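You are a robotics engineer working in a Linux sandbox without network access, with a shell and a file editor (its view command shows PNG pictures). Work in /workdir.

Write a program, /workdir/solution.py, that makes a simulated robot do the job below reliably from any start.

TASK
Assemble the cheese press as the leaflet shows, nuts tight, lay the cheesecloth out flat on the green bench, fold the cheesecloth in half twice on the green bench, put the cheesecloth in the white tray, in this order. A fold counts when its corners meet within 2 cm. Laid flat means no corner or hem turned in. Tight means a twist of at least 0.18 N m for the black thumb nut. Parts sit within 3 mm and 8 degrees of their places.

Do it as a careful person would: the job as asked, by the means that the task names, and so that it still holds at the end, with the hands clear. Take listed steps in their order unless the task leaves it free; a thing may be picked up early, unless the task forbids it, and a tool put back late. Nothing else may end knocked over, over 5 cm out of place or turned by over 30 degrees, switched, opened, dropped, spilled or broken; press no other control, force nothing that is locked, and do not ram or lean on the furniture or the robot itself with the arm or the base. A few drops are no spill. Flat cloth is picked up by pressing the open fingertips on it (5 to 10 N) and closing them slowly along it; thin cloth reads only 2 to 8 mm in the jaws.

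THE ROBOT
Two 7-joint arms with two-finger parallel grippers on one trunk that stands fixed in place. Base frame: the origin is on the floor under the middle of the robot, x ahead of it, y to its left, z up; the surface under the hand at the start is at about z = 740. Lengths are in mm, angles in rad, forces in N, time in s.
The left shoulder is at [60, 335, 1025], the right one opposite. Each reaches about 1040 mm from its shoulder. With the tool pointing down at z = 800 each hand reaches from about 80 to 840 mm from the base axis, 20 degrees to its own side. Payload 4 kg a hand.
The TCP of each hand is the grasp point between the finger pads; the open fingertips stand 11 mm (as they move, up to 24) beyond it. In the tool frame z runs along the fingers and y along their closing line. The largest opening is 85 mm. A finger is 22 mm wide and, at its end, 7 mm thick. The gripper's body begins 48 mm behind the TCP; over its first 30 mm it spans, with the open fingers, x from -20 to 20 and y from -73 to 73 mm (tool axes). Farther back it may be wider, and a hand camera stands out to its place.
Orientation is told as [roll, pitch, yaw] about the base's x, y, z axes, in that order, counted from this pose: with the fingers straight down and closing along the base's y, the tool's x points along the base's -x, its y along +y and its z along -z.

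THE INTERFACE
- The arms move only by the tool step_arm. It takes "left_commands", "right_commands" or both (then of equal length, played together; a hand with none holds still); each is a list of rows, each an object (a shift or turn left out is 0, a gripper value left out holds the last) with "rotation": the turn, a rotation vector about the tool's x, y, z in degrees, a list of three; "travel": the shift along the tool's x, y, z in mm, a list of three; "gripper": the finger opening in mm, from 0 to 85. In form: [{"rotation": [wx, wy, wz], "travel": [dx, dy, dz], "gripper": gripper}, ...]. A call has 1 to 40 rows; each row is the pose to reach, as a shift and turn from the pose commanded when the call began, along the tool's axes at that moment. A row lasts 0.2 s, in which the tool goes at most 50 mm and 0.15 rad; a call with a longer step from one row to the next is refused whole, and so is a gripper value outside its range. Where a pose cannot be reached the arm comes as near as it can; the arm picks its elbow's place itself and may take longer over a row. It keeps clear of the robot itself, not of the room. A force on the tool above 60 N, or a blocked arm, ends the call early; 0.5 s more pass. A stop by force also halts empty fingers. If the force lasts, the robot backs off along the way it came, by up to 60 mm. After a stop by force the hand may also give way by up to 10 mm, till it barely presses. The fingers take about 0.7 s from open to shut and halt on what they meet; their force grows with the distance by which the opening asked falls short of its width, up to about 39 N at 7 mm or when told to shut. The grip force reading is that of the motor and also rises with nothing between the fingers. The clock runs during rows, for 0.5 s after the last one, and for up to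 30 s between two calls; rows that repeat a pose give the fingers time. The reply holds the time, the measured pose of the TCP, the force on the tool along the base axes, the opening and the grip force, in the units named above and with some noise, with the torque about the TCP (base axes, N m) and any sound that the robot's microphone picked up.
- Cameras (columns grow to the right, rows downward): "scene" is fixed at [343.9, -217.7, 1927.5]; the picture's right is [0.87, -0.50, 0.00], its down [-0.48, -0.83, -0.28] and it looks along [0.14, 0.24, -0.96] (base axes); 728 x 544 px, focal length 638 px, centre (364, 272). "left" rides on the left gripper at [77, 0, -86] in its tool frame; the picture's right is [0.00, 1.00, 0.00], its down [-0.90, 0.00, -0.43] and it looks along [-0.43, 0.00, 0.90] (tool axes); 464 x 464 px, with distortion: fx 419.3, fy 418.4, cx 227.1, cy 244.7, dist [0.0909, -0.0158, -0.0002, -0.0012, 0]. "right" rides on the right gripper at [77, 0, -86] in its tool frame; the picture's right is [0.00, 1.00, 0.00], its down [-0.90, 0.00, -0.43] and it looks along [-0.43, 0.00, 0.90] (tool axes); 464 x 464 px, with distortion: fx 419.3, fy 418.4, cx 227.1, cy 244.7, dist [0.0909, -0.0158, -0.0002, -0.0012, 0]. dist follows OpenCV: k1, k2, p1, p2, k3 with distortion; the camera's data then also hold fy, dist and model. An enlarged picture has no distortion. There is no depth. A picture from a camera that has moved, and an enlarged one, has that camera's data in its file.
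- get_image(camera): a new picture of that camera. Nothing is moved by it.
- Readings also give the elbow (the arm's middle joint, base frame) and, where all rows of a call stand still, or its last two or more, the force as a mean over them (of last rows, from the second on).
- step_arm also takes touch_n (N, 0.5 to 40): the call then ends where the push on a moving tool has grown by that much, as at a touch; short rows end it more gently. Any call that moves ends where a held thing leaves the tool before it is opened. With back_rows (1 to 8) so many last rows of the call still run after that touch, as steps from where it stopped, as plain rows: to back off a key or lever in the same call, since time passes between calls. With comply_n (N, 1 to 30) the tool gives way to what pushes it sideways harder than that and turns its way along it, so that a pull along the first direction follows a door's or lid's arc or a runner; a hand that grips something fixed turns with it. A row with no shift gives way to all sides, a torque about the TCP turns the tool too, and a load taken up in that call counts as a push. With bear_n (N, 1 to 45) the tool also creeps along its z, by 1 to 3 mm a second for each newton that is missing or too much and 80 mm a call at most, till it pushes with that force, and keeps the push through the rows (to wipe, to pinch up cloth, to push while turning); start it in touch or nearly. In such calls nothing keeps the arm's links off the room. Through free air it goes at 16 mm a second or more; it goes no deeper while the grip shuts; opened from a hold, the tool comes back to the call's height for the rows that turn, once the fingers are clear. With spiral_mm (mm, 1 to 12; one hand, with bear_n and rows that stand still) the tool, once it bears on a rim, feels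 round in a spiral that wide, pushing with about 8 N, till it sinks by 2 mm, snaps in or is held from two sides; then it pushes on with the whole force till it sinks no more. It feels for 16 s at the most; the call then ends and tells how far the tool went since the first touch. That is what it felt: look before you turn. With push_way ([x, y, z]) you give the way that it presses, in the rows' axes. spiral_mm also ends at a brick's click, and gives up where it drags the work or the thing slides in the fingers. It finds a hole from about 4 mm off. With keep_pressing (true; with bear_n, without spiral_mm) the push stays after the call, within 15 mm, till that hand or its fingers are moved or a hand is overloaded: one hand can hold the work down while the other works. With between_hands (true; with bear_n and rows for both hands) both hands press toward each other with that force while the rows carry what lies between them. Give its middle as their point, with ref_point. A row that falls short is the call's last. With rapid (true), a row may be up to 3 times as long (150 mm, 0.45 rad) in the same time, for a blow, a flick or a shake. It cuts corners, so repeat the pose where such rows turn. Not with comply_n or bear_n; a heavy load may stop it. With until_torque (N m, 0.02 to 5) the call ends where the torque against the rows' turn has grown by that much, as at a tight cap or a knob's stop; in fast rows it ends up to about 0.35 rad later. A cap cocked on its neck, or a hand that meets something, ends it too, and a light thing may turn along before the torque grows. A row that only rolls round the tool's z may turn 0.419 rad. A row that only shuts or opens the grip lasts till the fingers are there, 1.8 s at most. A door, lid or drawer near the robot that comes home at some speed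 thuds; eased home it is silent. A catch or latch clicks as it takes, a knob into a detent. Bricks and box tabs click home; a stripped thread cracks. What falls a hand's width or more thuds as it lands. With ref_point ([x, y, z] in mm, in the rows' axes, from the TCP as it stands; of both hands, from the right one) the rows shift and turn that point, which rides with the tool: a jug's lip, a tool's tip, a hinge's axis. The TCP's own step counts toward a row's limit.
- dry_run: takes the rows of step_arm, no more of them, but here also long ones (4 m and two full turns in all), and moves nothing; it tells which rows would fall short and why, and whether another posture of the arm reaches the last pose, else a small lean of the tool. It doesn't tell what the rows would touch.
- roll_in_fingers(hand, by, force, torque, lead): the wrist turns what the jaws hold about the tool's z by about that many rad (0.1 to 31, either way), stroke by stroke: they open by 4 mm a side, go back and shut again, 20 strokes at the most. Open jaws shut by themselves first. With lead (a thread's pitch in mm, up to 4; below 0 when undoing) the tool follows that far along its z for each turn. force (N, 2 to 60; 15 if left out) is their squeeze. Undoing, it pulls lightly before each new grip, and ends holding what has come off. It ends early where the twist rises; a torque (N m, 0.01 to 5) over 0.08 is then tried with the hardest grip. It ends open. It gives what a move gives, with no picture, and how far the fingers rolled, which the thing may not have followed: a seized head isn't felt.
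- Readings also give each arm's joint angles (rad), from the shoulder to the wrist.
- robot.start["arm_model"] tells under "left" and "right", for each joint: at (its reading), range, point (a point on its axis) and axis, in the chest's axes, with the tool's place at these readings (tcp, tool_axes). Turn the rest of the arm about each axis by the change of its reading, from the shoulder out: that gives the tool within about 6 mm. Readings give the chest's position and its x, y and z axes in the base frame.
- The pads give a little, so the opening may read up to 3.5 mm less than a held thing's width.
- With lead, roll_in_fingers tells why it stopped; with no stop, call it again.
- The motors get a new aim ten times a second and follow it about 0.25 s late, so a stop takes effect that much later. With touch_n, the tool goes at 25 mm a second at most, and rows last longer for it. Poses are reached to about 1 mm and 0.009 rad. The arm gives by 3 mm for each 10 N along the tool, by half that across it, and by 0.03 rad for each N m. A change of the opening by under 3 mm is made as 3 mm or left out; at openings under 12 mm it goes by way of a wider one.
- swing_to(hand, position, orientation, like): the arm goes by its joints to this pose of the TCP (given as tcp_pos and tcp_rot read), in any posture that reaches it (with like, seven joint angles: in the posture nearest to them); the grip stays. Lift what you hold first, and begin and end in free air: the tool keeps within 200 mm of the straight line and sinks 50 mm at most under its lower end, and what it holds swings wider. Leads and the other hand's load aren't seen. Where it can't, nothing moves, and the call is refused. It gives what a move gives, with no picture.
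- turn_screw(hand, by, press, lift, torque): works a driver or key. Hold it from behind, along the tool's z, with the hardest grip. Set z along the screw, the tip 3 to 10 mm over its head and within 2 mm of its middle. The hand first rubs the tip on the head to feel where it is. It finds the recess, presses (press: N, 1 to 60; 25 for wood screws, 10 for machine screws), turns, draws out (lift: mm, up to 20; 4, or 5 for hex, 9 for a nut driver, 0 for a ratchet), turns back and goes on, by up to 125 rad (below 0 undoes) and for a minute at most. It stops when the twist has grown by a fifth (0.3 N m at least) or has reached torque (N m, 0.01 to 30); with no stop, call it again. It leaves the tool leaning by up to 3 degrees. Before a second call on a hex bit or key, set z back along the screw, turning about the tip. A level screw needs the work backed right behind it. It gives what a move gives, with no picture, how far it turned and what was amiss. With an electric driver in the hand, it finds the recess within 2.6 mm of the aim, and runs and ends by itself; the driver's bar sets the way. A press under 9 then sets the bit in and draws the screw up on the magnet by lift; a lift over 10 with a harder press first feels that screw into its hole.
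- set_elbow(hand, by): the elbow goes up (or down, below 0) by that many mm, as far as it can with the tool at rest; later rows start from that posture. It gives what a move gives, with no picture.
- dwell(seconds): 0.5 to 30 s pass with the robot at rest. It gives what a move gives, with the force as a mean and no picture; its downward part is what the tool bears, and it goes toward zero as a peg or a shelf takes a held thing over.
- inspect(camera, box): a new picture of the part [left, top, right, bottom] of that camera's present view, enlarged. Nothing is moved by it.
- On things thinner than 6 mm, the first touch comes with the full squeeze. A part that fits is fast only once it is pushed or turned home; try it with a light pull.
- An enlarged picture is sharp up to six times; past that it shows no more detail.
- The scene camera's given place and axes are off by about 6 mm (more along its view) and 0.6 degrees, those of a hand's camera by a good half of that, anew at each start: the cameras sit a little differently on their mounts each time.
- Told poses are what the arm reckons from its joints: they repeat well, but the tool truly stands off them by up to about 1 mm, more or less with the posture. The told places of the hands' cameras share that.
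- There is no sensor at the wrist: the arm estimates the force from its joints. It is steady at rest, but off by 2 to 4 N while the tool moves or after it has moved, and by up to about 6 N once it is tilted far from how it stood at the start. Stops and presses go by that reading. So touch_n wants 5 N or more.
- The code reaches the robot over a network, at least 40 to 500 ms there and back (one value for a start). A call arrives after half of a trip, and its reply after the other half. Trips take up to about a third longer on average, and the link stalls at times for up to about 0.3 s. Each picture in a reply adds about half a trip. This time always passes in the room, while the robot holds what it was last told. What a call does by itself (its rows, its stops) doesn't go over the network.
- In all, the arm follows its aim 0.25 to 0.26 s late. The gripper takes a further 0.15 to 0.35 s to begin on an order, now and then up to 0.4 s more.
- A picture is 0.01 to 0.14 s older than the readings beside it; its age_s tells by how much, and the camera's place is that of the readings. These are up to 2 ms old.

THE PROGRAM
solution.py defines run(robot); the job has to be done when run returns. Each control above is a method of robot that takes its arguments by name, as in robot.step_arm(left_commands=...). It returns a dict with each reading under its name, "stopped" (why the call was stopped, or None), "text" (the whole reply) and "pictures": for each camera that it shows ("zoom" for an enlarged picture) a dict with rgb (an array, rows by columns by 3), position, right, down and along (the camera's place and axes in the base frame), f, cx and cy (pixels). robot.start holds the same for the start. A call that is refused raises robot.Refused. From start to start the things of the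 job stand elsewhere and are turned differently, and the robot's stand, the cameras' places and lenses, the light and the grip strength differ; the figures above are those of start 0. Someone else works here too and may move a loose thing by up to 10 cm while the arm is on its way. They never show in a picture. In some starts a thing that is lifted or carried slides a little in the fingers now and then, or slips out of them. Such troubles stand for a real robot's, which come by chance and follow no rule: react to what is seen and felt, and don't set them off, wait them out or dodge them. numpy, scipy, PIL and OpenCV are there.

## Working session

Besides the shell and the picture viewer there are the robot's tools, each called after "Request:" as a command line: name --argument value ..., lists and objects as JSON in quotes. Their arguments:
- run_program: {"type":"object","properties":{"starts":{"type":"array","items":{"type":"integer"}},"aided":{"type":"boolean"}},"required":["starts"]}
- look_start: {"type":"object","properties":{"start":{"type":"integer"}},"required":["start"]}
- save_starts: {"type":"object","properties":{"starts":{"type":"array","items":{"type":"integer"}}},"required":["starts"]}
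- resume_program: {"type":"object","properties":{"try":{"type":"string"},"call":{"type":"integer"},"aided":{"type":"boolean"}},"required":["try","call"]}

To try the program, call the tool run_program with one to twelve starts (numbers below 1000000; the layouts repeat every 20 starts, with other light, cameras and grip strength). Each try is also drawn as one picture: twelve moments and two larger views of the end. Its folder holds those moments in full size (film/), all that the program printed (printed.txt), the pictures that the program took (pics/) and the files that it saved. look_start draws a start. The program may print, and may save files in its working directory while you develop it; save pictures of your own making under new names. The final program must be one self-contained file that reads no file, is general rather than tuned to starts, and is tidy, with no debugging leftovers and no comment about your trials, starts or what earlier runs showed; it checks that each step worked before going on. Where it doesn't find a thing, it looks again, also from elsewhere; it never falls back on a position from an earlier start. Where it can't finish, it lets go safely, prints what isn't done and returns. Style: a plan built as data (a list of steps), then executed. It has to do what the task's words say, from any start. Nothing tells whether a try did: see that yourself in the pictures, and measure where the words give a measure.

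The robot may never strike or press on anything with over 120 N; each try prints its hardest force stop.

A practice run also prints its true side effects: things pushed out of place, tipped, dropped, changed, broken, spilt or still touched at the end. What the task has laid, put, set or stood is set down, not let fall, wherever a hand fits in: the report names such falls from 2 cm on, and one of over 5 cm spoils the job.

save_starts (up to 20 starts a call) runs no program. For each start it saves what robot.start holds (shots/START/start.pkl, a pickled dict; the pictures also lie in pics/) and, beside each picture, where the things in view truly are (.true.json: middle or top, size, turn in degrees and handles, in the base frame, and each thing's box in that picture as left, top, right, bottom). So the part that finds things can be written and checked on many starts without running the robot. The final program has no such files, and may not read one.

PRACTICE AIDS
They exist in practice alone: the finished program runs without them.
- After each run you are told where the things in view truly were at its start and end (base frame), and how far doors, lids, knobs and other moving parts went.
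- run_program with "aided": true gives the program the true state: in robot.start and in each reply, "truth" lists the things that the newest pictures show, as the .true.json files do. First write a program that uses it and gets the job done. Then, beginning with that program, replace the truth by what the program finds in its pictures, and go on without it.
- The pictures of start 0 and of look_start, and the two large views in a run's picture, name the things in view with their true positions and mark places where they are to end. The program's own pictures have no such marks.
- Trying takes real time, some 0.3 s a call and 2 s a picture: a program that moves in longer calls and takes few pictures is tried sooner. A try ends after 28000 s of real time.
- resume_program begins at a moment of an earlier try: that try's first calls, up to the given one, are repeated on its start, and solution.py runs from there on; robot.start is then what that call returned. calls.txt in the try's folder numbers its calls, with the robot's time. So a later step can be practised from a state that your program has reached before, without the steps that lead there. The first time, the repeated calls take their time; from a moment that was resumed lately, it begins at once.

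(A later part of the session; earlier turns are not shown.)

Request:
run_program --starts '[0,1,2,3,4]' --aided true

```text
start 0: the program ran to its end; ended at 49 s after 18 calls; force stops 0; side effects: none; picture: runs/060_start0/film.png
truly, at the start (base frame, mm): cheese press base middle [691.0, 265.0, 810.0], turned 153.0 degrees; cheese hoop middle [528.0, 439.0, 774.0], turned -159.0 degrees; wooden follower middle [490.0, 300.0, 784.0], turned -90.0 degrees; press bar middle [380.0, 360.0, 766.0], turned -90.0 degrees; black thumb nut middle [342.0, 231.0, 753.0], turned 102.0 degrees; black thumb nut middle [532.0, 227.0, 757.0], turned 11.0 degrees; cheesecloth middle [504.0, -19.0, 748.0], its own corners [[641.0, -134.0, 741.0], [645.0, 66.0, 741.0], [355.0, 63.0, 741.0], [389.0, -156.0, 742.0]], 61% lying open; green bench top [713.0, -120.0, 740.0], turned -90.0 degrees; cloth tray top [678.0, -311.0, 744.0], turned -81.0 degrees; press parts board middle [450.0, 325.0, 748.0], turned -90.0 degrees; white tray middle [678.0, -311.0, 755.0], turned -81.0 degrees
truly, at the end (base frame, mm): cheese press base middle [691.0, 265.0, 810.0], turned 153.0 degrees; cheese hoop middle [528.0, 439.0, 774.0], turned -159.0 degrees; wooden follower middle [490.0, 300.0, 784.0], turned -90.0 degrees; press bar middle [380.0, 360.0, 766.0], turned -90.0 degrees; black thumb nut middle [342.0, 231.0, 753.0], turned 102.0 degrees; black thumb nut middle [532.0, 227.0, 757.0], turned 11.0 degrees; cheesecloth middle [504.0, -19.0, 748.0], its own corners [[641.0, -134.0, 741.0], [645.0, 66.0, 741.0], [355.0, 63.0, 741.0], [389.0, -156.0, 742.0]], 61% lying open; green bench top [713.0, -120.0, 740.0], turned -90.0 degrees; cloth tray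 top [678.0, -311.0, 744.0], turned -81.0 degrees; press parts board middle [450.0, 325.0, 748.0], turned -90.0 degrees

start 1: the program ran to its end; ended at 48 s after 18 calls; force stops 0; side effects: none; picture: runs/060_start1/film.png
truly, at the start (base frame, mm): cheese press base middle [638.0, 226.0, 810.0], turned -113.0 degrees; cheese hoop middle [452.0, 393.0, 775.0], turned -155.0 degrees; wooden follower middle [431.0, 252.0, 784.0], turned -91.0 degrees; press bar middle [323.0, 341.0, 765.0], turned -119.0 degrees; black thumb nut middle [369.0, 179.0, 757.0], turned 23.0 degrees; black thumb nut middle [480.0, 176.0, 757.0], turned -160.0 degrees; cheesecloth middle [454.0, -79.0, 750.0], its own corners [[569.0, -177.0, 741.0], [595.0, -12.0, 741.0], [317.0, 18.0, 741.0], [318.0, -195.0, 741.0]], 56% lying open; green bench top [663.0, -170.0, 740.0], turned -90.0 degrees; cloth tray top [523.0, -358.0, 744.0], turned -74.0 degrees; white tray middle [523.0, -358.0, 755.0], turned -74.0 degrees; press parts board middle [392.0, 278.0, 748.0], turned -91.0 degrees
truly, at the end (base frame, mm): cheese press base middle [638.0, 226.0, 810.0], turned -113.0 degrees; cheese hoop middle [452.0, 393.0, 775.0], turned -155.0 degrees; wooden follower middle [431.0, 252.0, 784.0], turned -91.0 degrees; press bar middle [323.0, 341.0, 765.0], turned -119.0 degrees; black thumb nut middle [369.0, 179.0, 757.0], turned 23.0 degrees; black thumb nut middle [480.0, 176.0, 757.0], turned -160.0 degrees; cheesecloth middle [454.0, -79.0, 750.0], its own corners [[569.0, -177.0, 741.0], [595.0, -12.0, 741.0], [317.0, 18.0, 741.0], [318.0, -195.0, 741.0]], 56% lying open; green bench top [663.0, -170.0, 740.0], turned -90.0 degrees; cloth tray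 top [523.0, -358.0, 744.0], turned -74.0 degrees; press parts board middle [392.0, 278.0, 748.0], turned -91.0 degrees

start 2: the program ran to its end; ended at 43 s after 16 calls; force stops 0; side effects: none; picture: runs/060_start2/film.png
truly, at the start (base frame, mm): cheese press base middle [597.0, 275.0, 810.0], turned -96.0 degrees; cheese hoop middle [385.0, 418.0, 775.0], turned 34.0 degrees; wooden follower middle [393.0, 289.0, 784.0], turned -93.0 degrees; press bar middle [286.0, 355.0, 766.0], turned -93.0 degrees; black thumb nut middle [317.0, 185.0, 757.0], turned 146.0 degrees; black thumb nut middle [443.0, 214.0, 757.0], turned 1.0 degrees; cheesecloth middle [451.0, 38.0, 749.0], its own corners [[574.0, -84.0, 741.0], [598.0, 100.0, 741.0], [307.0, 129.0, 741.0], [328.0, -90.0, 741.0]], 57% lying open; green bench top [613.0, -120.0, 740.0], turned -90.0 degrees; cloth tray top [566.0, -282.0, 744.0], turned -106.0 degrees; white tray middle [566.0, -282.0, 755.0], turned -106.0 degrees; press parts board middle [354.0, 316.0, 748.0], turned -93.0 degrees; cheese press leaflet middle [893.0, 107.0, 873.0], turned -83.0 degrees
truly, at the end (base frame, mm): cheese press base middle [597.0, 275.0, 810.0], turned -96.0 degrees; cheese hoop middle [385.0, 418.0, 775.0], turned 34.0 degrees; wooden follower middle [393.0, 289.0, 784.0], turned -93.0 degrees; press bar middle [286.0, 355.0, 766.0], turned -93.0 degrees; black thumb nut middle [317.0, 185.0, 757.0], turned 146.0 degrees; black thumb nut middle [443.0, 214.0, 757.0], turned 1.0 degrees; cheesecloth middle [451.0, 38.0, 749.0], its own corners [[574.0, -84.0, 741.0], [598.0, 100.0, 741.0], [307.0, 129.0, 741.0], [328.0, -90.0, 741.0]], 57% lying open; cloth tray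 top [566.0, -282.0, 744.0], turned -106.0 degrees; press parts board middle [354.0, 316.0, 748.0], turned -93.0 degrees; cheese press leaflet middle [893.0, 107.0, 873.0], turned -83.0 degrees; white tray middle [566.0, -282.0, 755.0], turned -106.0 degrees

start 3: the program ran to its end; ended at 51 s after 18 calls; force stops 0; side effects: none; picture: runs/060_start3/film.png
truly, at the start (base frame, mm): cheese press base middle [660.0, 356.0, 810.0], turned 41.0 degrees; cheese hoop middle [461.0, 489.0, 774.0], turned -166.0 degrees; wooden follower middle [446.0, 358.0, 784.0], turned -77.0 degrees; press bar middle [324.0, 395.0, 766.0], turned -87.0 degrees; black thumb nut middle [386.0, 221.0, 753.0], turned 114.0 degrees; black thumb nut middle [453.0, 243.0, 757.0], turned -112.0 degrees; cheesecloth middle [492.0, 28.0, 748.0], its own corners [[625.0, -88.0, 741.0], [639.0, 96.0, 741.0], [346.0, 119.0, 741.0], [368.0, -100.0, 741.0]], 59% lying open; green bench top [663.0, -70.0, 740.0], turned -90.0 degrees; cloth tray top [585.0, -265.0, 744.0], turned -82.0 degrees; press parts board middle [396.0, 364.0, 748.0], turned -87.0 degrees; white tray middle [585.0, -265.0, 755.0], turned -82.0 degrees
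truly, at the end (base frame, mm): cheese press base middle [660.0, 356.0, 810.0], turned 41.0 degrees; cheese hoop middle [461.0, 489.0, 774.0], turned -166.0 degrees; wooden follower middle [446.0, 358.0, 784.0], turned -77.0 degrees; press bar middle [324.0, 395.0, 766.0], turned -87.0 degrees; black thumb nut middle [386.0, 221.0, 753.0], turned 114.0 degrees; black thumb nut middle [453.0, 243.0, 757.0], turned -112.0 degrees; cheesecloth middle [492.0, 28.0, 748.0], its own corners [[625.0, -88.0, 741.0], [639.0, 96.0, 741.0], [346.0, 119.0, 741.0], [368.0, -100.0, 741.0]], 59% lying open; green bench top [663.0, -70.0, 740.0], turned -90.0 degrees; cloth tray top [585.0, -265.0, 744.0], turned -82.0 degrees; press parts board middle [396.0, 364.0, 748.0], turned -87.0 degrees

start 4: the program ran to its end; ended at 50 s after 15 calls; force stops 0; side effects: none; picture: runs/060_start4/film.png
truly, at the start (base frame, mm): cheese press base middle [595.0, 347.0, 810.0], turned 71.0 degrees; cheese hoop middle [392.0, 456.0, 775.0], turned -137.0 degrees; wooden follower middle [355.0, 326.0, 784.0], turned 59.0 degrees; press bar middle [272.0, 364.0, 766.0], turned -92.0 degrees; black thumb nut middle [427.0, 194.0, 757.0], turned -164.0 degrees; black thumb nut middle [244.0, 205.0, 757.0], turned 128.0 degrees; cheesecloth middle [427.0, -9.0, 749.0], its own corners [[565.0, -77.0, 741.0], [561.0, 83.0, 741.0], [267.0, 54.0, 741.0], [328.0, -158.0, 741.0]], 58% lying open; green bench top [613.0, -120.0, 740.0], turned -90.0 degrees; cloth tray top [564.0, -308.0, 744.0], turned -107.0 degrees; press parts board middle [341.0, 327.0, 748.0], turned -92.0 degrees; white tray middle [564.0, -308.0, 755.0], turned -107.0 degrees
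truly, at the end (base frame, mm): cheese press base middle [595.0, 347.0, 810.0], turned 71.0 degrees; cheese hoop middle [392.0, 456.0, 775.0], turned -137.0 degrees; wooden follower middle [355.0, 326.0, 784.0], turned 59.0 degrees; press bar middle [272.0, 364.0, 766.0], turned -92.0 degrees; black thumb nut middle [427.0, 194.0, 757.0], turned -164.0 degrees; black thumb nut middle [244.0, 205.0, 757.0], turned 128.0 degrees; cheesecloth middle [427.0, -9.0, 749.0], its own corners [[565.0, -77.0, 741.0], [561.0, 83.0, 741.0], [267.0, 54.0, 741.0], [328.0, -158.0, 741.0]], 58% lying open; green bench top [613.0, -120.0, 740.0], turned -90.0 degrees; cloth tray top [564.0, -308.0, 744.0], turned -107.0 degrees; press parts board middle [341.0, 327.0, 748.0], turned -92.0 degrees; cheese press leaflet middle [868.0, -55.0, 873.0], turned -90.0 degrees; white tray middle [564.0, -308.0, 755.0], turned -107.0 degrees
```

```bash
cd /workdir; cat runs/060_start*/log.txt | grep '^P\|reach\|!!' | cut -c1-200 | head -80; ls dev; wc -l dev/[1-9][0-9]_*.py
```

```text
P -140 112 0.2 0.2 None [1.4, 0.5] [0.2, 0.2] 2.18
P -140 112 0.2 0.1 None [1.2, 0.5] [0.2, 0.1] 2.32
P -140 112 0.2 0 None [1.2, 0.8] [0.2, 0.0] 2.424
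P -140 112 0.1 0 None [1.3, 0.9] [0.1, 0.0] 2.421
P -140 112 0 0 None [1.7, 0.9] [0.0, 0.0] 2.421
P 130 112 0.2 0.2 None [0.7, 0.6] [0.2, 0.2] 1.806
P 130 112 0.2 0.1 None [0.7, 1.0] [0.2, 0.1] 1.904
P 130 112 0.2 0 None [0.7, 1.1] [0.2, 0.0] 1.991
P 130 112 0.1 0 None [0.8, 0.8] [0.1, 0.0] 1.99
P 130 112 0 0 None [1.4, 0.6] [0.0, 0.0] 1.991
P -140 112 0.2 0.2 None [1.0, 0.7] [0.2, 0.2] 1.916
P -140 112 0.2 0.1 None [0.8, 0.8] [0.2, 0.1] 2.096
P -140 112 0.2 0 None [0.9, 0.5] [0.2, 0.0] 2.22
P -140 112 0.1 0 None [0.7, 0.6] [0.1, 0.0] 2.22
P -140 112 0 0 None [1.1, 0.6] [0.0, 0.0] 2.22
P 130 112 0.2 0.2 None [1.6, 2.2] [0.2, 0.2] 1.574
P 130 112 0.2 0.1 None [1.4, 1.0] [0.2, 0.1] 1.67
P 130 112 0.2 0 None [1.4, 1.5] [0.2, 0.0] 1.765
P 130 112 0.1 0 None [1.6, 1.8] [0.1, 0.0] 1.763
P 130 112 0 0 None [1.4, 1.9] [0.0, 0.0] 1.763
P -140 112 0.2 0.2 None [0.4, 0.8] [0.14, 0.2] 2.077
P -140 112 0.2 0.1 None [0.7, 0.6] [0.14, 0.1] 2.187
P -140 112 0.2 0 None [0.6, 0.9] [0.14, 0.0] 2.272
P -140 112 0.1 0 None [0.1, 0.7] [0.08, 0.0] 2.274
P -140 112 0 0 None [0.3, 0.7] [0.0, 0.0] 2.274
P 130 112 0.2 0.2 None [0.8, 2.1] [0.2, 0.2] 1.787
P 130 112 0.2 0.1 None [0.8, 2.3] [0.2, 0.1] 1.883
  #16 step_arm: right hand out of reach, approached as far as the arm can: row 1 (row 1: the arm would meet the other arm; short by 2.0 mm and 0.07 rad)
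P 130 112 0.2 0 out of reach [0.9, 3.4] [0.2, 0.0] 1.904
P -140 112 0.2 0.2 None [1.4, 1.0] [0.2, 0.2] 2.143
P -140 112 0.2 0.1 None [0.9, 0.9] [0.2, 0.1] 2.227
P -140 112 0.2 0 None [0.8, 0.8] [0.2, 0.0] 2.29
P -140 112 0.1 0 None [0.5, 0.4] [0.1, 0.0] 2.292
P -140 112 0 0 None [1.1, 0.4] [0.0, 0.0] 2.292
P 130 112 0.2 0.2 None [1.8, 1.7] [0.2, 0.2] 1.691
P 130 112 0.2 0.1 None [1.8, 2.1] [0.2, 0.1] 1.805
P 130 112 0.2 0 None [1.8, 1.9] [0.2, 0.0] 1.897
P 130 112 0.1 0 None [1.4, 1.9] [0.1, 0.0] 1.897
P 130 112 0 0 None [1.5, 1.7] [0.0, 0.0] 1.897
P -140 112 0.2 0.2 None [1.0, 1.0] [0.2, 0.2] 1.593
  #9 step_arm: right hand out of reach, approached as far as the arm can: row 1 (row 1: the arm would meet the other arm; short by 2.0 mm and 0.07 rad)
P -140 112 0.2 0.1 out of reach [0.5, 2.3] [0.2, 0.1] 1.646
P 130 112 0.2 0.2 None [1.1, 1.0] [0.2, 0.2] 1.51
P 130 112 0.2 0.1 None [0.6, 0.7] [0.2, 0.1] 1.595
P 130 112 0.2 0 None [0.6, 1.1] [0.2, 0.0] 2.182
P 130 112 0.1 0 None [0.8, 1.0] [0.1, 0.0] 2.182
P 130 112 0 0 None [0.8, 0.9] [0.0, 0.0] 2.182
10_core.py
20_vision.py
25_models.py
30_parts.py
35_job.py
40_press.py
50_cloth.py
60_fold.py
80_exec.py
aid.py
base0.py
build.sh
cdev.py
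cl.py
cl2.py
cl3.py
counter
cs.sh
cs2.sh
cs3.sh
dims.py
flip_60_fold.txt
grid.py
main_c1.py
main_c10.py
main_c11.py
main_c12.py
main_c13.py
main_c14.py
main_c15.py
main_c16.py
main_c17.py
main_c18.py
main_c19.py
main_c2.py
main_c20.py
main_c21.py
main_c22.py
main_c23.py
main_c24.py
main_c3.py
main_c4.py
main_c5.py
main_c6.py
main_c7.py
main_c8.py
main_c9.py
main_d1.py
main_d2.py
main_d3.py
main_data.py
main_k1.py
main_k2.py
main_p1.py
main_p2.py
main_p3.py
main_p4.py
main_p5.py
main_p6.py
main_r1.py
main_r2.py
main_r3.py
main_r4.py
mock.py
nip.py
nip_old.py
old058_50_cloth.txt
old058_60_fold.txt
old2_50_cloth.txt
old_50_cloth.py
old_60_fold.txt
show.py
sum.sh
tools.py
trace.py
  307 dev/10_core.py
   91 dev/20_vision.py
  269 dev/25_models.py
   26 dev/30_parts.py
   79 dev/35_job.py
  402 dev/40_press.py
  269 dev/50_cloth.py
  199 dev/60_fold.py
   45 dev/80_exec.py
 1687 total
```

```bash
cd /workdir; cat dev/10_core.py
```

```text
"""Assemble the cheese press, then spread, fold and put away the cheesecloth.

Lengths are in mm and angles in rad, in the robot's base frame unless a name says otherwise.
"""
import math
from dataclasses import dataclass, field

import cv2
import numpy as np
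from scipy import ndimage
from scipy.optimize import least_squares
from scipy.spatial.transform import Rotation

PI = math.pi
HANDS = ("left", "right")
SIDE = {"left": 1.0, "right": -1.0}
UP = np.array([0.0, 0.0, 1.0])
FINGERS_DOWN = np.diag([-1.0, 1.0, -1.0])
BENCH = 740.0
TRAVEL_Z = 975.0


class Trouble(Exception):
    """A step did not work out; it may be tried again."""


# ---------------------------------------------------------------- geometry

def vec(*values):
    return np.array(values, float)


def norm(v):
    return float(np.linalg.norm(v))


def unit(v):
    return np.asarray(v, float) / max(norm(v), 1e-9)


def at_height(point, z):
    return vec(point[0], point[1], z)


def heading(v):
    return math.atan2(v[1], v[0])


def along(angle):
    return vec(math.cos(angle), math.sin(angle), 0.0)


def wrap(angle, period=2 * PI):
    return (angle + period / 2) % period - period / 2


def turned(rotvec):
    return Rotation.from_rotvec(rotvec).as_matrix()


def about_z(angle):
    return turned(UP * angle)


def rotvec_of(matrix):
    return Rotation.from_matrix(matrix).as_rotvec()


def swing(a, b):
    """The smallest rotation, as a vector, that takes direction a to direction b."""
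    axis = np.cross(a, b)
    return unit(axis) * math.atan2(norm(axis), float(np.dot(a, b)))


@dataclass
class Frame:
    """A rigid placement: origin p, and the axes as the columns of R."""
    p: np.ndarray
    R: np.ndarray = field(default_factory=lambda: np.eye(3))

    def __matmul__(self, other):
        return Frame(self.p + self.R @ other.p, self.R @ other.R)

    def inverse(self):
        return Frame(-self.R.T @ self.p, self.R.T)

    def place(self, points):
        return np.asarray(points, float) @ self.R.T + self.p

    def local(self, points):
        return (np.asarray(points, float) - self.p) @ self.R

    def nudged(self, step):
        return Frame(self.p + step[:3], turned(step[3:6]) @ self.R)

    @property
    def yaw(self):
        return heading(self.R[:, 0])

    @property
    def tilt(self):
        return math.acos(min(1.0, abs(self.R[2, 2])))


@dataclass
class Pose:
    """A tool pose. Its yaw is not wrapped: 0 and 2 pi are the two ends of the wrist's travel."""
    p: np.ndarray
    yaw: float = PI
    lean: np.ndarray = field(default_factory=lambda: np.zeros(3))

    @staticmethod
    def of(frame, near_yaw):
        lean = swing(-UP, frame.R[:, 2])
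        yaw = heading((turned(-lean) @ frame.R @ FINGERS_DOWN)[:, 0])
        return Pose(frame.p.copy(), near_yaw + wrap(yaw - near_yaw), lean)

    @property
    def frame(self):
        return Frame(self.p, turned(self.lean) @ about_z(self.yaw) @ FINGERS_DOWN)

    def shifted(self, shift):
        return Pose(self.p + shift, self.yaw, self.lean)

    def at(self, z):
        return Pose(at_height(self.p, z), self.yaw, self.lean)

    def toward(self, other, share):
        return Pose(self.p + (other.p - self.p) * share, self.yaw + (other.yaw - self.yaw) * share,
                    self.lean + (other.lean - self.lean) * share)


def shoulder(hand):
    return vec(60.0, 335.0 * SIDE[hand], 1025.0)


def easy_yaw(hand, point):
    """The yaw at which the wrist is in the middle of its travel over this point."""
    return PI + heading(point - shoulder(hand))


def nearest_yaw(yaw, wanted, period=2 * PI):
    return wanted + wrap(yaw - wanted, period)


def stretch(hand, pose):
    """How far the wrist is from the shoulder in this pose."""
    return norm(pose.p - 310 * pose.frame.R[:, 2] - shoulder(hand))


def within_reach(hand, pose):
    """The pose, leaning toward the shoulder or away from it as far as the arm needs."""
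    inward = np.cross(UP, unit(at_height(shoulder(hand) - pose.p, 0)))
    way = inward if stretch(hand, pose) > 500 else -inward
    for angle in np.arange(0, 1.2, 0.02):
        leaning = Pose(pose.p, pose.yaw, pose.lean + way * angle)
        if 248 < stretch(hand, leaning) < 724:
            break
    return leaning


# ---------------------------------------------------------------- the arms

class Arms:
    """Moves the two arms in base-frame poses and keeps their latest readings."""

    def __init__(self, robot):
        self.robot = robot
        self.reading = robot.start
        self.aim = {}
        for hand in HANDS:
            self.resync(hand)

    def call(self, name, **arguments):
        try:
            reply = getattr(self.robot, name)(**arguments)
        except self.robot.Refused as refusal:
            raise Trouble(f"{name} was refused: {refusal}") from refusal
        if "left_tcp_pos" in reply:
            self.reading = reply
        return reply

    def tool(self, hand):
        turn = Rotation.from_euler("xyz", self.reading[hand + "_tcp_rot"]).as_matrix()
        return Frame(vec(*self.reading[hand + "_tcp_pos"]), turn @ FINGERS_DOWN)

    def joints(self, hand):
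        return vec(*self.reading[hand + "_joint angles"])

    def gap(self, hand):
        return float(self.reading[hand + "_finger_gap"])

    def force(self, hand):
        return vec(*self.reading.get(hand + "_mean force", self.reading[hand + "_ft_force"]))

    def resync(self, hand):
        """Takes the measured pose as the aim. The last joint tells how far the wrist is wound."""
        tool = self.tool(hand)
        self.aim[hand] = Pose.of(tool, easy_yaw(hand, tool.p) - SIDE[hand] * self.joints(hand)[6])

    def rows(self, hand, poses, grips=None):
        start = self.aim[hand].frame.inverse()
        rows = []
        for i, pose in enumerate(poses):
            step = start @ pose.frame
            rows.append({"travel": step.p.tolist(), "rotation": np.degrees(rotvec_of(step.R)).tolist()})
            if grips is not None and grips[i] is not None:
                rows[-1]["gripper"] = float(grips[i])
        return rows

    def play(self, paths, grips=None, **options):
        """Runs one pose a row for each hand in paths. Returns why it was stopped, or None."""
        for first in range(0, len(next(iter(paths.values()))), 40):
            part = slice(first, first + 40)
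            commands = {hand + "_commands": self.rows(hand, path[part], grips and grips[part])
                        for hand, path in paths.items()}
            reply = self.call("step_arm", **commands, **options)
            stopped = reply["stopped"] or ("out of reach" if "out of reach" in reply["text"] else None)
            for hand, path in paths.items():
                self.aim[hand] = path[part][-1]
                if stopped or "bear_n" in options:
                    self.resync(hand)
            if stopped:
                return stopped
        return None

    def trace(self, routes, speed):
        """Cuts routes (equally many way poses for each hand) into rows."""
        paths = {hand: [] for hand in routes}
        here = {hand: self.aim[hand] for hand in routes}
        for goals in zip(*routes.values()):
            count = 1
            for hand, goal in zip(routes, goals):
                turn = abs(goal.yaw - here[hand].yaw) + norm(goal.lean - here[hand].lean)
                count = max(count, math.ceil(norm(goal.p - here[hand].p) / (0.2 * speed)), math.ceil(turn / 0.14))
            for hand, goal in zip(routes, goals):
                paths[hand] += [here[hand].toward(goal, (i + 1) / count) for i in range(count)]
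                here[hand] = goal
        return paths

    def move_both(self, routes, speed=230.0, grip=None, rest=0, **options):
        paths = self.trace(routes, speed)
        paths = {hand: path + path[-1:] * rest for hand, path in paths.items()}
        count = len(next(iter(paths.values())))
        return self.play(paths, None if grip is None else [grip] * count, **options)

    def move(self, hand, *route, **options):
        return self.move_both({hand: route}, **options)

    def grip(self, hand, opening):
        return self.play({hand: [self.aim[hand]] * 2}, [opening] * 2)

    def settle(self, hand, pose):
        """Goes to the pose and takes out what the readings show of the remaining error."""
        self.move(hand, pose, speed=100)
        for _ in range(3):
            tool, aim = Pose.of(self.tool(hand), pose.yaw), self.aim[hand]
            if norm((tool.p - pose.p)[:2]) < 0.3 and abs(tool.yaw - pose.yaw) < 0.003:
                return
            self.move(hand, Pose(aim.p + pose.p - tool.p, aim.yaw + pose.yaw - tool.yaw, aim.lean))

    def lower(self, hand, z, touch=7.0, speed=25.0):
        """Feels its way straight down to z. Returns how far above z it ended."""
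        self.move(hand, self.aim[hand].at(z), speed=speed, touch_n=touch)
        return self.tool(hand).p[2] - z

    def press_down(self, paths, force, grips=None, **options):
        """Runs the paths while the hands push down with this force."""
        frame = self.aim[next(iter(paths))].frame
        return self.play(paths, grips, bear_n=force, push_way=(frame.R.T @ -UP).tolist(), **options)

    def crossing(self, hand, pose, height):
        """A route to the pose that goes up to this height, across and down."""
        here = self.aim[hand]
        top = [here.at(max(here.p[2], height)), pose.at(max(pose.p[2], height))]
        return [within_reach(hand, way) for way in top] + [pose]

    def travel(self, hand, pose, height=TRAVEL_Z, **options):
        stopped = self.move(hand, *self.crossing(hand, pose, height), **options)
        if stopped and norm(self.tool(hand).p - pose.p) > 8:
            raise Trouble(f"the {hand} hand did not get through: {stopped}")

    def swing(self, hand, pose):
        """Goes to the pose by the joints, through free air, and ends with the elbow a little outward."""
        bearing = SIDE[hand] * heading(pose.p - shoulder(hand))
        twist = SIDE[hand] * (pose.yaw - easy_yaw(hand, pose.p))
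        turn = Rotation.from_matrix(pose.frame.R @ FINGERS_DOWN).as_euler("xyz")
        self.call("swing_to", hand=hand, position=pose.p.tolist(), orientation=turn.tolist(),
                  like=[-bearing - 0.5, 0.6, -0.7, 1.4, 0.35, 1.3, -twist - 0.3])
        self.resync(hand)

    def rise(self, height, hands=HANDS):
        low = [hand for hand in hands if self.aim[hand].p[2] < height - 5]
        if low:
            self.move_both({hand: [within_reach(hand, self.aim[hand].at(height))] for hand in low})

    def park(self, hands=HANDS):
        """Takes the arms out of the scene camera's way."""
        spots = {hand: Pose(vec(400, 620 * SIDE[hand], 1020), PI + 0.7 * SIDE[hand]) for hand in hands}
        away = [hand for hand in hands if norm(self.aim[hand].p - spots[hand].p) > 8]
        self.rise(TRAVEL_Z, away)
        for hand in sorted(away, key=lambda hand: self.aim[hand].p[0]):
            try:
                self.swing(hand, spots[hand])
            except Trouble:
                self.move(hand, within_reach(hand, self.aim[hand].shifted(vec(0, 200 * SIDE[hand], 0))))
                self.swing(hand, spots[hand])
```

```bash
cd /workdir; cat dev/20_vision.py dev/30_parts.py dev/35_job.py dev/80_exec.py
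```

```text
# ---------------------------------------------------------------- pictures

MOUNT_DOUBT = vec(3.0, 3.0, 4.0, 0.007, 0.007, 0.007)


class View:
    """A picture with its camera, whose axes are right, down and along. Blockers are shapes in the way."""

    def __init__(self, picture, mount=np.zeros(6), blockers=()):
        self.rgb = np.asarray(picture["rgb"])[..., :3]
        self.smooth = cv2.GaussianBlur(self.rgb.astype(np.float32), (0, 0), 0.7)
        self.blockers = list(blockers)
        axes = np.column_stack([picture["right"], picture["down"], picture["along"]])
        self.told = Frame(vec(*picture["position"]), Rotation.from_matrix(axes).as_matrix())
        self.focal = vec(picture["f"], picture.get("fy", picture["f"]))
        self.centre = vec(picture["cx"], picture["cy"])
        self.dist = np.resize(np.asarray(picture.get("dist", np.zeros(5)), float), 5)
        self.size = vec(self.rgb.shape[1], self.rgb.shape[0])
        self.camera = self.told
        self.remount(mount)

    def remount(self, mount):
        """Sets how far the camera sits off its told place: a shift and a turn, in its own axes."""
        self.camera = self.told @ Frame(mount[:3], turned(mount[3:]))

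    def distorted(self, xy):
        k1, k2, p1, p2, k3 = self.dist
        x, y = xy[..., 0], xy[..., 1]
        r2 = np.minimum(x * x + y * y, 2.0)
        gain = 1 + r2 * (k1 + r2 * (k2 + r2 * k3))
        return np.stack([x * gain + 2 * p1 * x * y + p2 * (r2 + 2 * x * x),
                         y * gain + p1 * (r2 + 2 * y * y) + 2 * p2 * x * y], -1)

    def pixels(self, points):
        local = self.camera.local(points)
        return self.distorted(local[..., :2] / np.maximum(local[..., 2:], 1.0)) * self.focal + self.centre

    def rays(self, pixels):
        seen = (np.asarray(pixels, float) - self.centre) / self.focal
        xy = seen.copy()
        for _ in range(5):
            xy += seen - self.distorted(xy)
        return np.concatenate([xy, np.ones_like(xy[..., :1])], -1) @ self.camera.R.T

    def on_level(self, pixels, z):
        rays = self.rays(pixels)
        return self.camera.p + rays * (z - self.camera.p[2]) / rays[..., 2:]

    def shows(self, pixels, margin=2):
        return np.all((pixels >= margin) & (pixels <= self.size - 1 - margin), axis=-1)

    def tints(self, blur=1.0):
        """Redness, blueness and brightness as logarithms, so that a colour cast is a plain offset."""
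        red, green, blue = cv2.split(np.log(cv2.GaussianBlur(self.rgb.astype(np.float32), (0, 0), blur) + 4))
        return cv2.merge([red - green, blue - green, green])

    def bench_tints(self, blur=1.0):
        """The tints less those of the bench, which is the least red of what the picture shows."""
        tints = self.tints(blur)
        return tints - np.median(tints[tints[..., 0] < np.percentile(tints[..., 0], 15)], axis=0)


def sample(image, pixels):
    """The image's values at these pixels, which may be an array of any shape."""
    flat = np.asarray(pixels, np.float32).reshape(-1, 2)
    padded = np.resize(flat, (-(-len(flat) // 256), 256, 2))
    values = cv2.remap(image, padded, None, cv2.INTER_LINEAR, borderMode=cv2.BORDER_REPLICATE)
    return values.reshape(-1, *image.shape[2:])[:len(flat)].reshape(*np.shape(pixels)[:-1], *image.shape[2:])


def cleaned(mask, size=3):
    disc = cv2.getStructuringElement(cv2.MORPH_ELLIPSE, (size, size))
    return cv2.morphologyEx(cv2.morphologyEx(mask.astype(np.uint8), cv2.MORPH_OPEN, disc), cv2.MORPH_CLOSE, disc)


def contours_of(mask):
    found = cv2.findContours(mask.astype(np.uint8), cv2.RETR_EXTERNAL, cv2.CHAIN_APPROX_NONE)[0]
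    return [c[:, 0].astype(float) for c in sorted(found, key=cv2.contourArea, reverse=True)]


def bench_area(tints, margin):
    """A mask of the bench with all that lies on it, widened by margin pixels."""
    green = cleaned((tints[..., 0] < 0.09) & (np.abs(tints[..., 1]) < 0.08), 5)
    outlines = [c for c in contours_of(green) if len(c) > 40]
    if not outlines:
        return np.ones_like(green)
    hull = cv2.convexHull(np.concatenate(outlines).astype(np.int32))
    area = cv2.fillConvexPoly(np.zeros_like(green), hull, 1)
    return cv2.polylines(area, [hull], True, 1, max(1, int(2 * margin)))


# ---------------------------------------------------------------- the things of the job

def ring(radius, z):
    return np.array([along(i * PI / 6) * radius + UP * z for i in range(12)])


ROD_X = 72.0
ROD_TOP = 140.0
RODS = [body for x in (-ROD_X, ROD_X) for body in (Round(3.9, 24.2, ROD_TOP, x), Round(6.9, 24.1, 24.2, x))]
BAR_HOLES = [Round(4.85, 0.2, 17.9, x) for x in (-ROD_X, ROD_X)]

BASE = Kind("base", Shape([Block((-99.6, -59.5, 3.2), (99.6, 59.5, 22.7)), Round(38.1, 22.7, 26.8), *RODS], face=22.7),
            rest=BENCH, spread=118, patch=ring(50, 23), tint=(0.39, -0.16), period=PI)
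HOOP = Kind("hoop", Shape([Round(43.1, 0.8, 51.6)], [Round(38.9, 0.8, 51.6)], face=51.6),
            rest=BENCH + 9, spread=45, patch=ring(41, 52), tint=(0.14, 0.18), tilt=0.2)
FOLLOWER = Kind("follower", Shape([Round(37.5, 0.2, 13.2), Round(15.9, 13.2, 70.0)], face=13.2, spacing=3.0),
                rest=BENCH + 9, spread=45, patch=ring(27, 13), tint=(0.42, -0.18), tilt=0.2)
BAR = Kind("bar", Shape([Block((-92.1, -15.1, 0.2), (92.1, 15.1, 17.9))], BAR_HOLES, face=17.9),
           rest=BENCH + 13, spread=95, patch=segment(vec(-60, 0, 18), vec(60, 0, 18), 10)[0], tint=(0.47, 0.03),
           tilt=0.65, period=PI)
NUT = Kind("nut", Shape([Round(15.9, 5.6, 16.4)], [Round(4.05, 5.6, 16.4)], face=16.4, spacing=2.5),
           rest=BENCH + 7, spread=18, patch=ring(10, 16), tint=(0.23, 0.14), tilt=0.7)
TRAY = Kind("tray", Shape([Block((-120, -120, 0), (120, 120, 30))], [Block((-117, -117, 4), (117, 117, 30))], face=30, spacing=8.0),
            rest=BENCH, spread=170, patch=ring(118, 30), tint=(0.17, 0.11), period=PI / 2)


# ---------------------------------------------------------------- what the robot knows

GRID = 5.0
GROUND = np.stack(np.meshgrid(np.arange(200, 900, GRID), np.arange(-400, 600, GRID), BENCH, indexing="ij"), -1)[:, :, 0]


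class Job:
    """The arms, the cameras and what has been found so far."""

    def __init__(self, robot):
        self.arms = Arms(robot)
        self.scene = View(self.arms.call("get_image", camera="scene")["pictures"]["scene"])
        self.mounts = {camera: np.zeros(6) for camera in ("scene", *HANDS)}
        self.landmarks = []
        self.overview = None
        self.base = None
        self.fitted = []
        self.loose_nuts = []
        self.carried = None
        self.wound = {-ROD_X: 0.0, ROD_X: 0.0}
        self.tray_aside = np.zeros(3)

    def look(self, hand):
        picture = self.arms.call("get_image", camera=hand)["pictures"][hand]
        return View(picture, self.mounts[hand], [(fingers(self.arms.gap(hand)), self.arms.tool(hand))])

    def zoom(self, centre, half_x, half_y):
        """An enlarged scene picture of this part of the bench."""
        corners = [at_height(centre, BENCH + 20) + vec(a * half_x, b * half_y, 0) for a in (-1, 1) for b in (-1, 1)]
        pixels = self.scene.pixels(np.array(corners))
        box = np.clip([*pixels.min(0), *pixels.max(0)], 0, [*self.scene.size] * 2)
        reply = self.arms.call("inspect", camera="scene", box=[int(value) for value in box])
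        return View(reply["pictures"]["zoom"], self.mounts["scene"])

    def survey(self):
        """Parks the arms and takes a picture of the whole bench."""
        self.arms.park()
        self.overview = View(self.arms.call("get_image", camera="scene")["pictures"]["scene"], self.mounts["scene"])
        return self.overview

    def add_landmark(self, seen, true):
        """Corrects the scene camera by a point that it showed at seen and a hand's camera at true."""
        self.scene.remount(self.mounts["scene"])
        self.landmarks.append((self.scene.pixels(seen), true))
        pixels, points = (np.array(part) for part in zip(*self.landmarks))

        def misses(mount):
            self.scene.remount(mount)
            return np.r_[np.arcsinh((self.scene.pixels(points) - pixels).ravel() / 0.7), mount / (2 * MOUNT_DOUBT)]

        self.mounts["scene"] = least_squares(misses, np.zeros(6), x_scale=MOUNT_DOUBT).x
        self.scene.remount(self.mounts["scene"])

    def room(self, also_free=None):
        """For each place of GROUND, how far it is from all but bare bench; below zero where it is covered."""
        pixels = self.overview.pixels(GROUND)
        tints = sample(self.overview.bench_tints(2.0), pixels)
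        bare = (tints[..., 0] < 0.17) & (np.abs(tints[..., 1] + 0.02) < 0.1)
        if also_free is not None:
            bare |= sample(also_free, pixels) > 0
        bare = np.pad(cleaned(bare & self.overview.shows(pixels)), 1)
        return GRID * (ndimage.distance_transform_edt(bare) - ndimage.distance_transform_edt(1 - bare))[1:-1, 1:-1]

    def free_spot(self, footprint):
        """A level frame on bare bench in the left hand's easy reach, with room for these (x, radius) discs."""
        room = self.room()
        distance = np.linalg.norm((GROUND - shoulder("left"))[..., :2], axis=-1)
        awkward = 0.5 * np.maximum(np.abs(distance - 470) - 170, 0) + 0.01 * distance
        for rod in rods_of(self.base):
            awkward += np.maximum(125 - np.linalg.norm(GROUND - rod, axis=-1), 0)
        choices = []
        for yaw in np.arange(12) * PI / 12:
            spare = np.min([ndimage.shift(room, -along(yaw)[:2] * x / GRID, order=0) - radius for x, radius in footprint], axis=0)
            rating = np.minimum(spare, 20) - awkward
            choices.append((rating.max(), GROUND.reshape(-1, 3)[rating.argmax()], yaw))
        _, place, yaw = max(choices, key=lambda choice: choice[0])
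        return Frame(place, about_z(yaw))


# ---------------------------------------------------------------- carrying out a plan

@dataclass
class Step:
    """One step of the plan. Its action checks its own result and raises Trouble if that is not right."""
    name: str
    action: object
    arguments: tuple = ()
    tries: int = 4


def recover(job):
    """Sets down what is carried and takes the hands up, open, from wherever they were stopped."""
    arms = job.arms
    for hand in HANDS:
        arms.resync(hand)
    if job.carried is not None:
        part = job.carried[0]
        arms.grip("left", 0)
        if arms.gap("left") > part.width - 3.5:
            set_down(job)
        job.carried = None
    if "right_still pressing with" in arms.reading:
        release_base(job)
    for hand in HANDS:
        if arms.tool(hand).p[2] < 930:
            arms.grip(hand, min(85.0, max(arms.gap(hand) + 14, 30)))
            arms.move(hand, within_reach(hand, arms.aim[hand].at(950)), speed=120)


def attempt(job, step):
    """Tries a step till it works or its tries are used up. Returns whether it worked."""
    for _ in range(step.tries):
        try:
            step.action(job, *step.arguments)
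            return True
        except Trouble as trouble:
            print(f"{step.name}: {trouble}")
        try:
            recover(job)
        except Trouble as trouble:
            print(f"clearing up: {trouble}")
    return False
```

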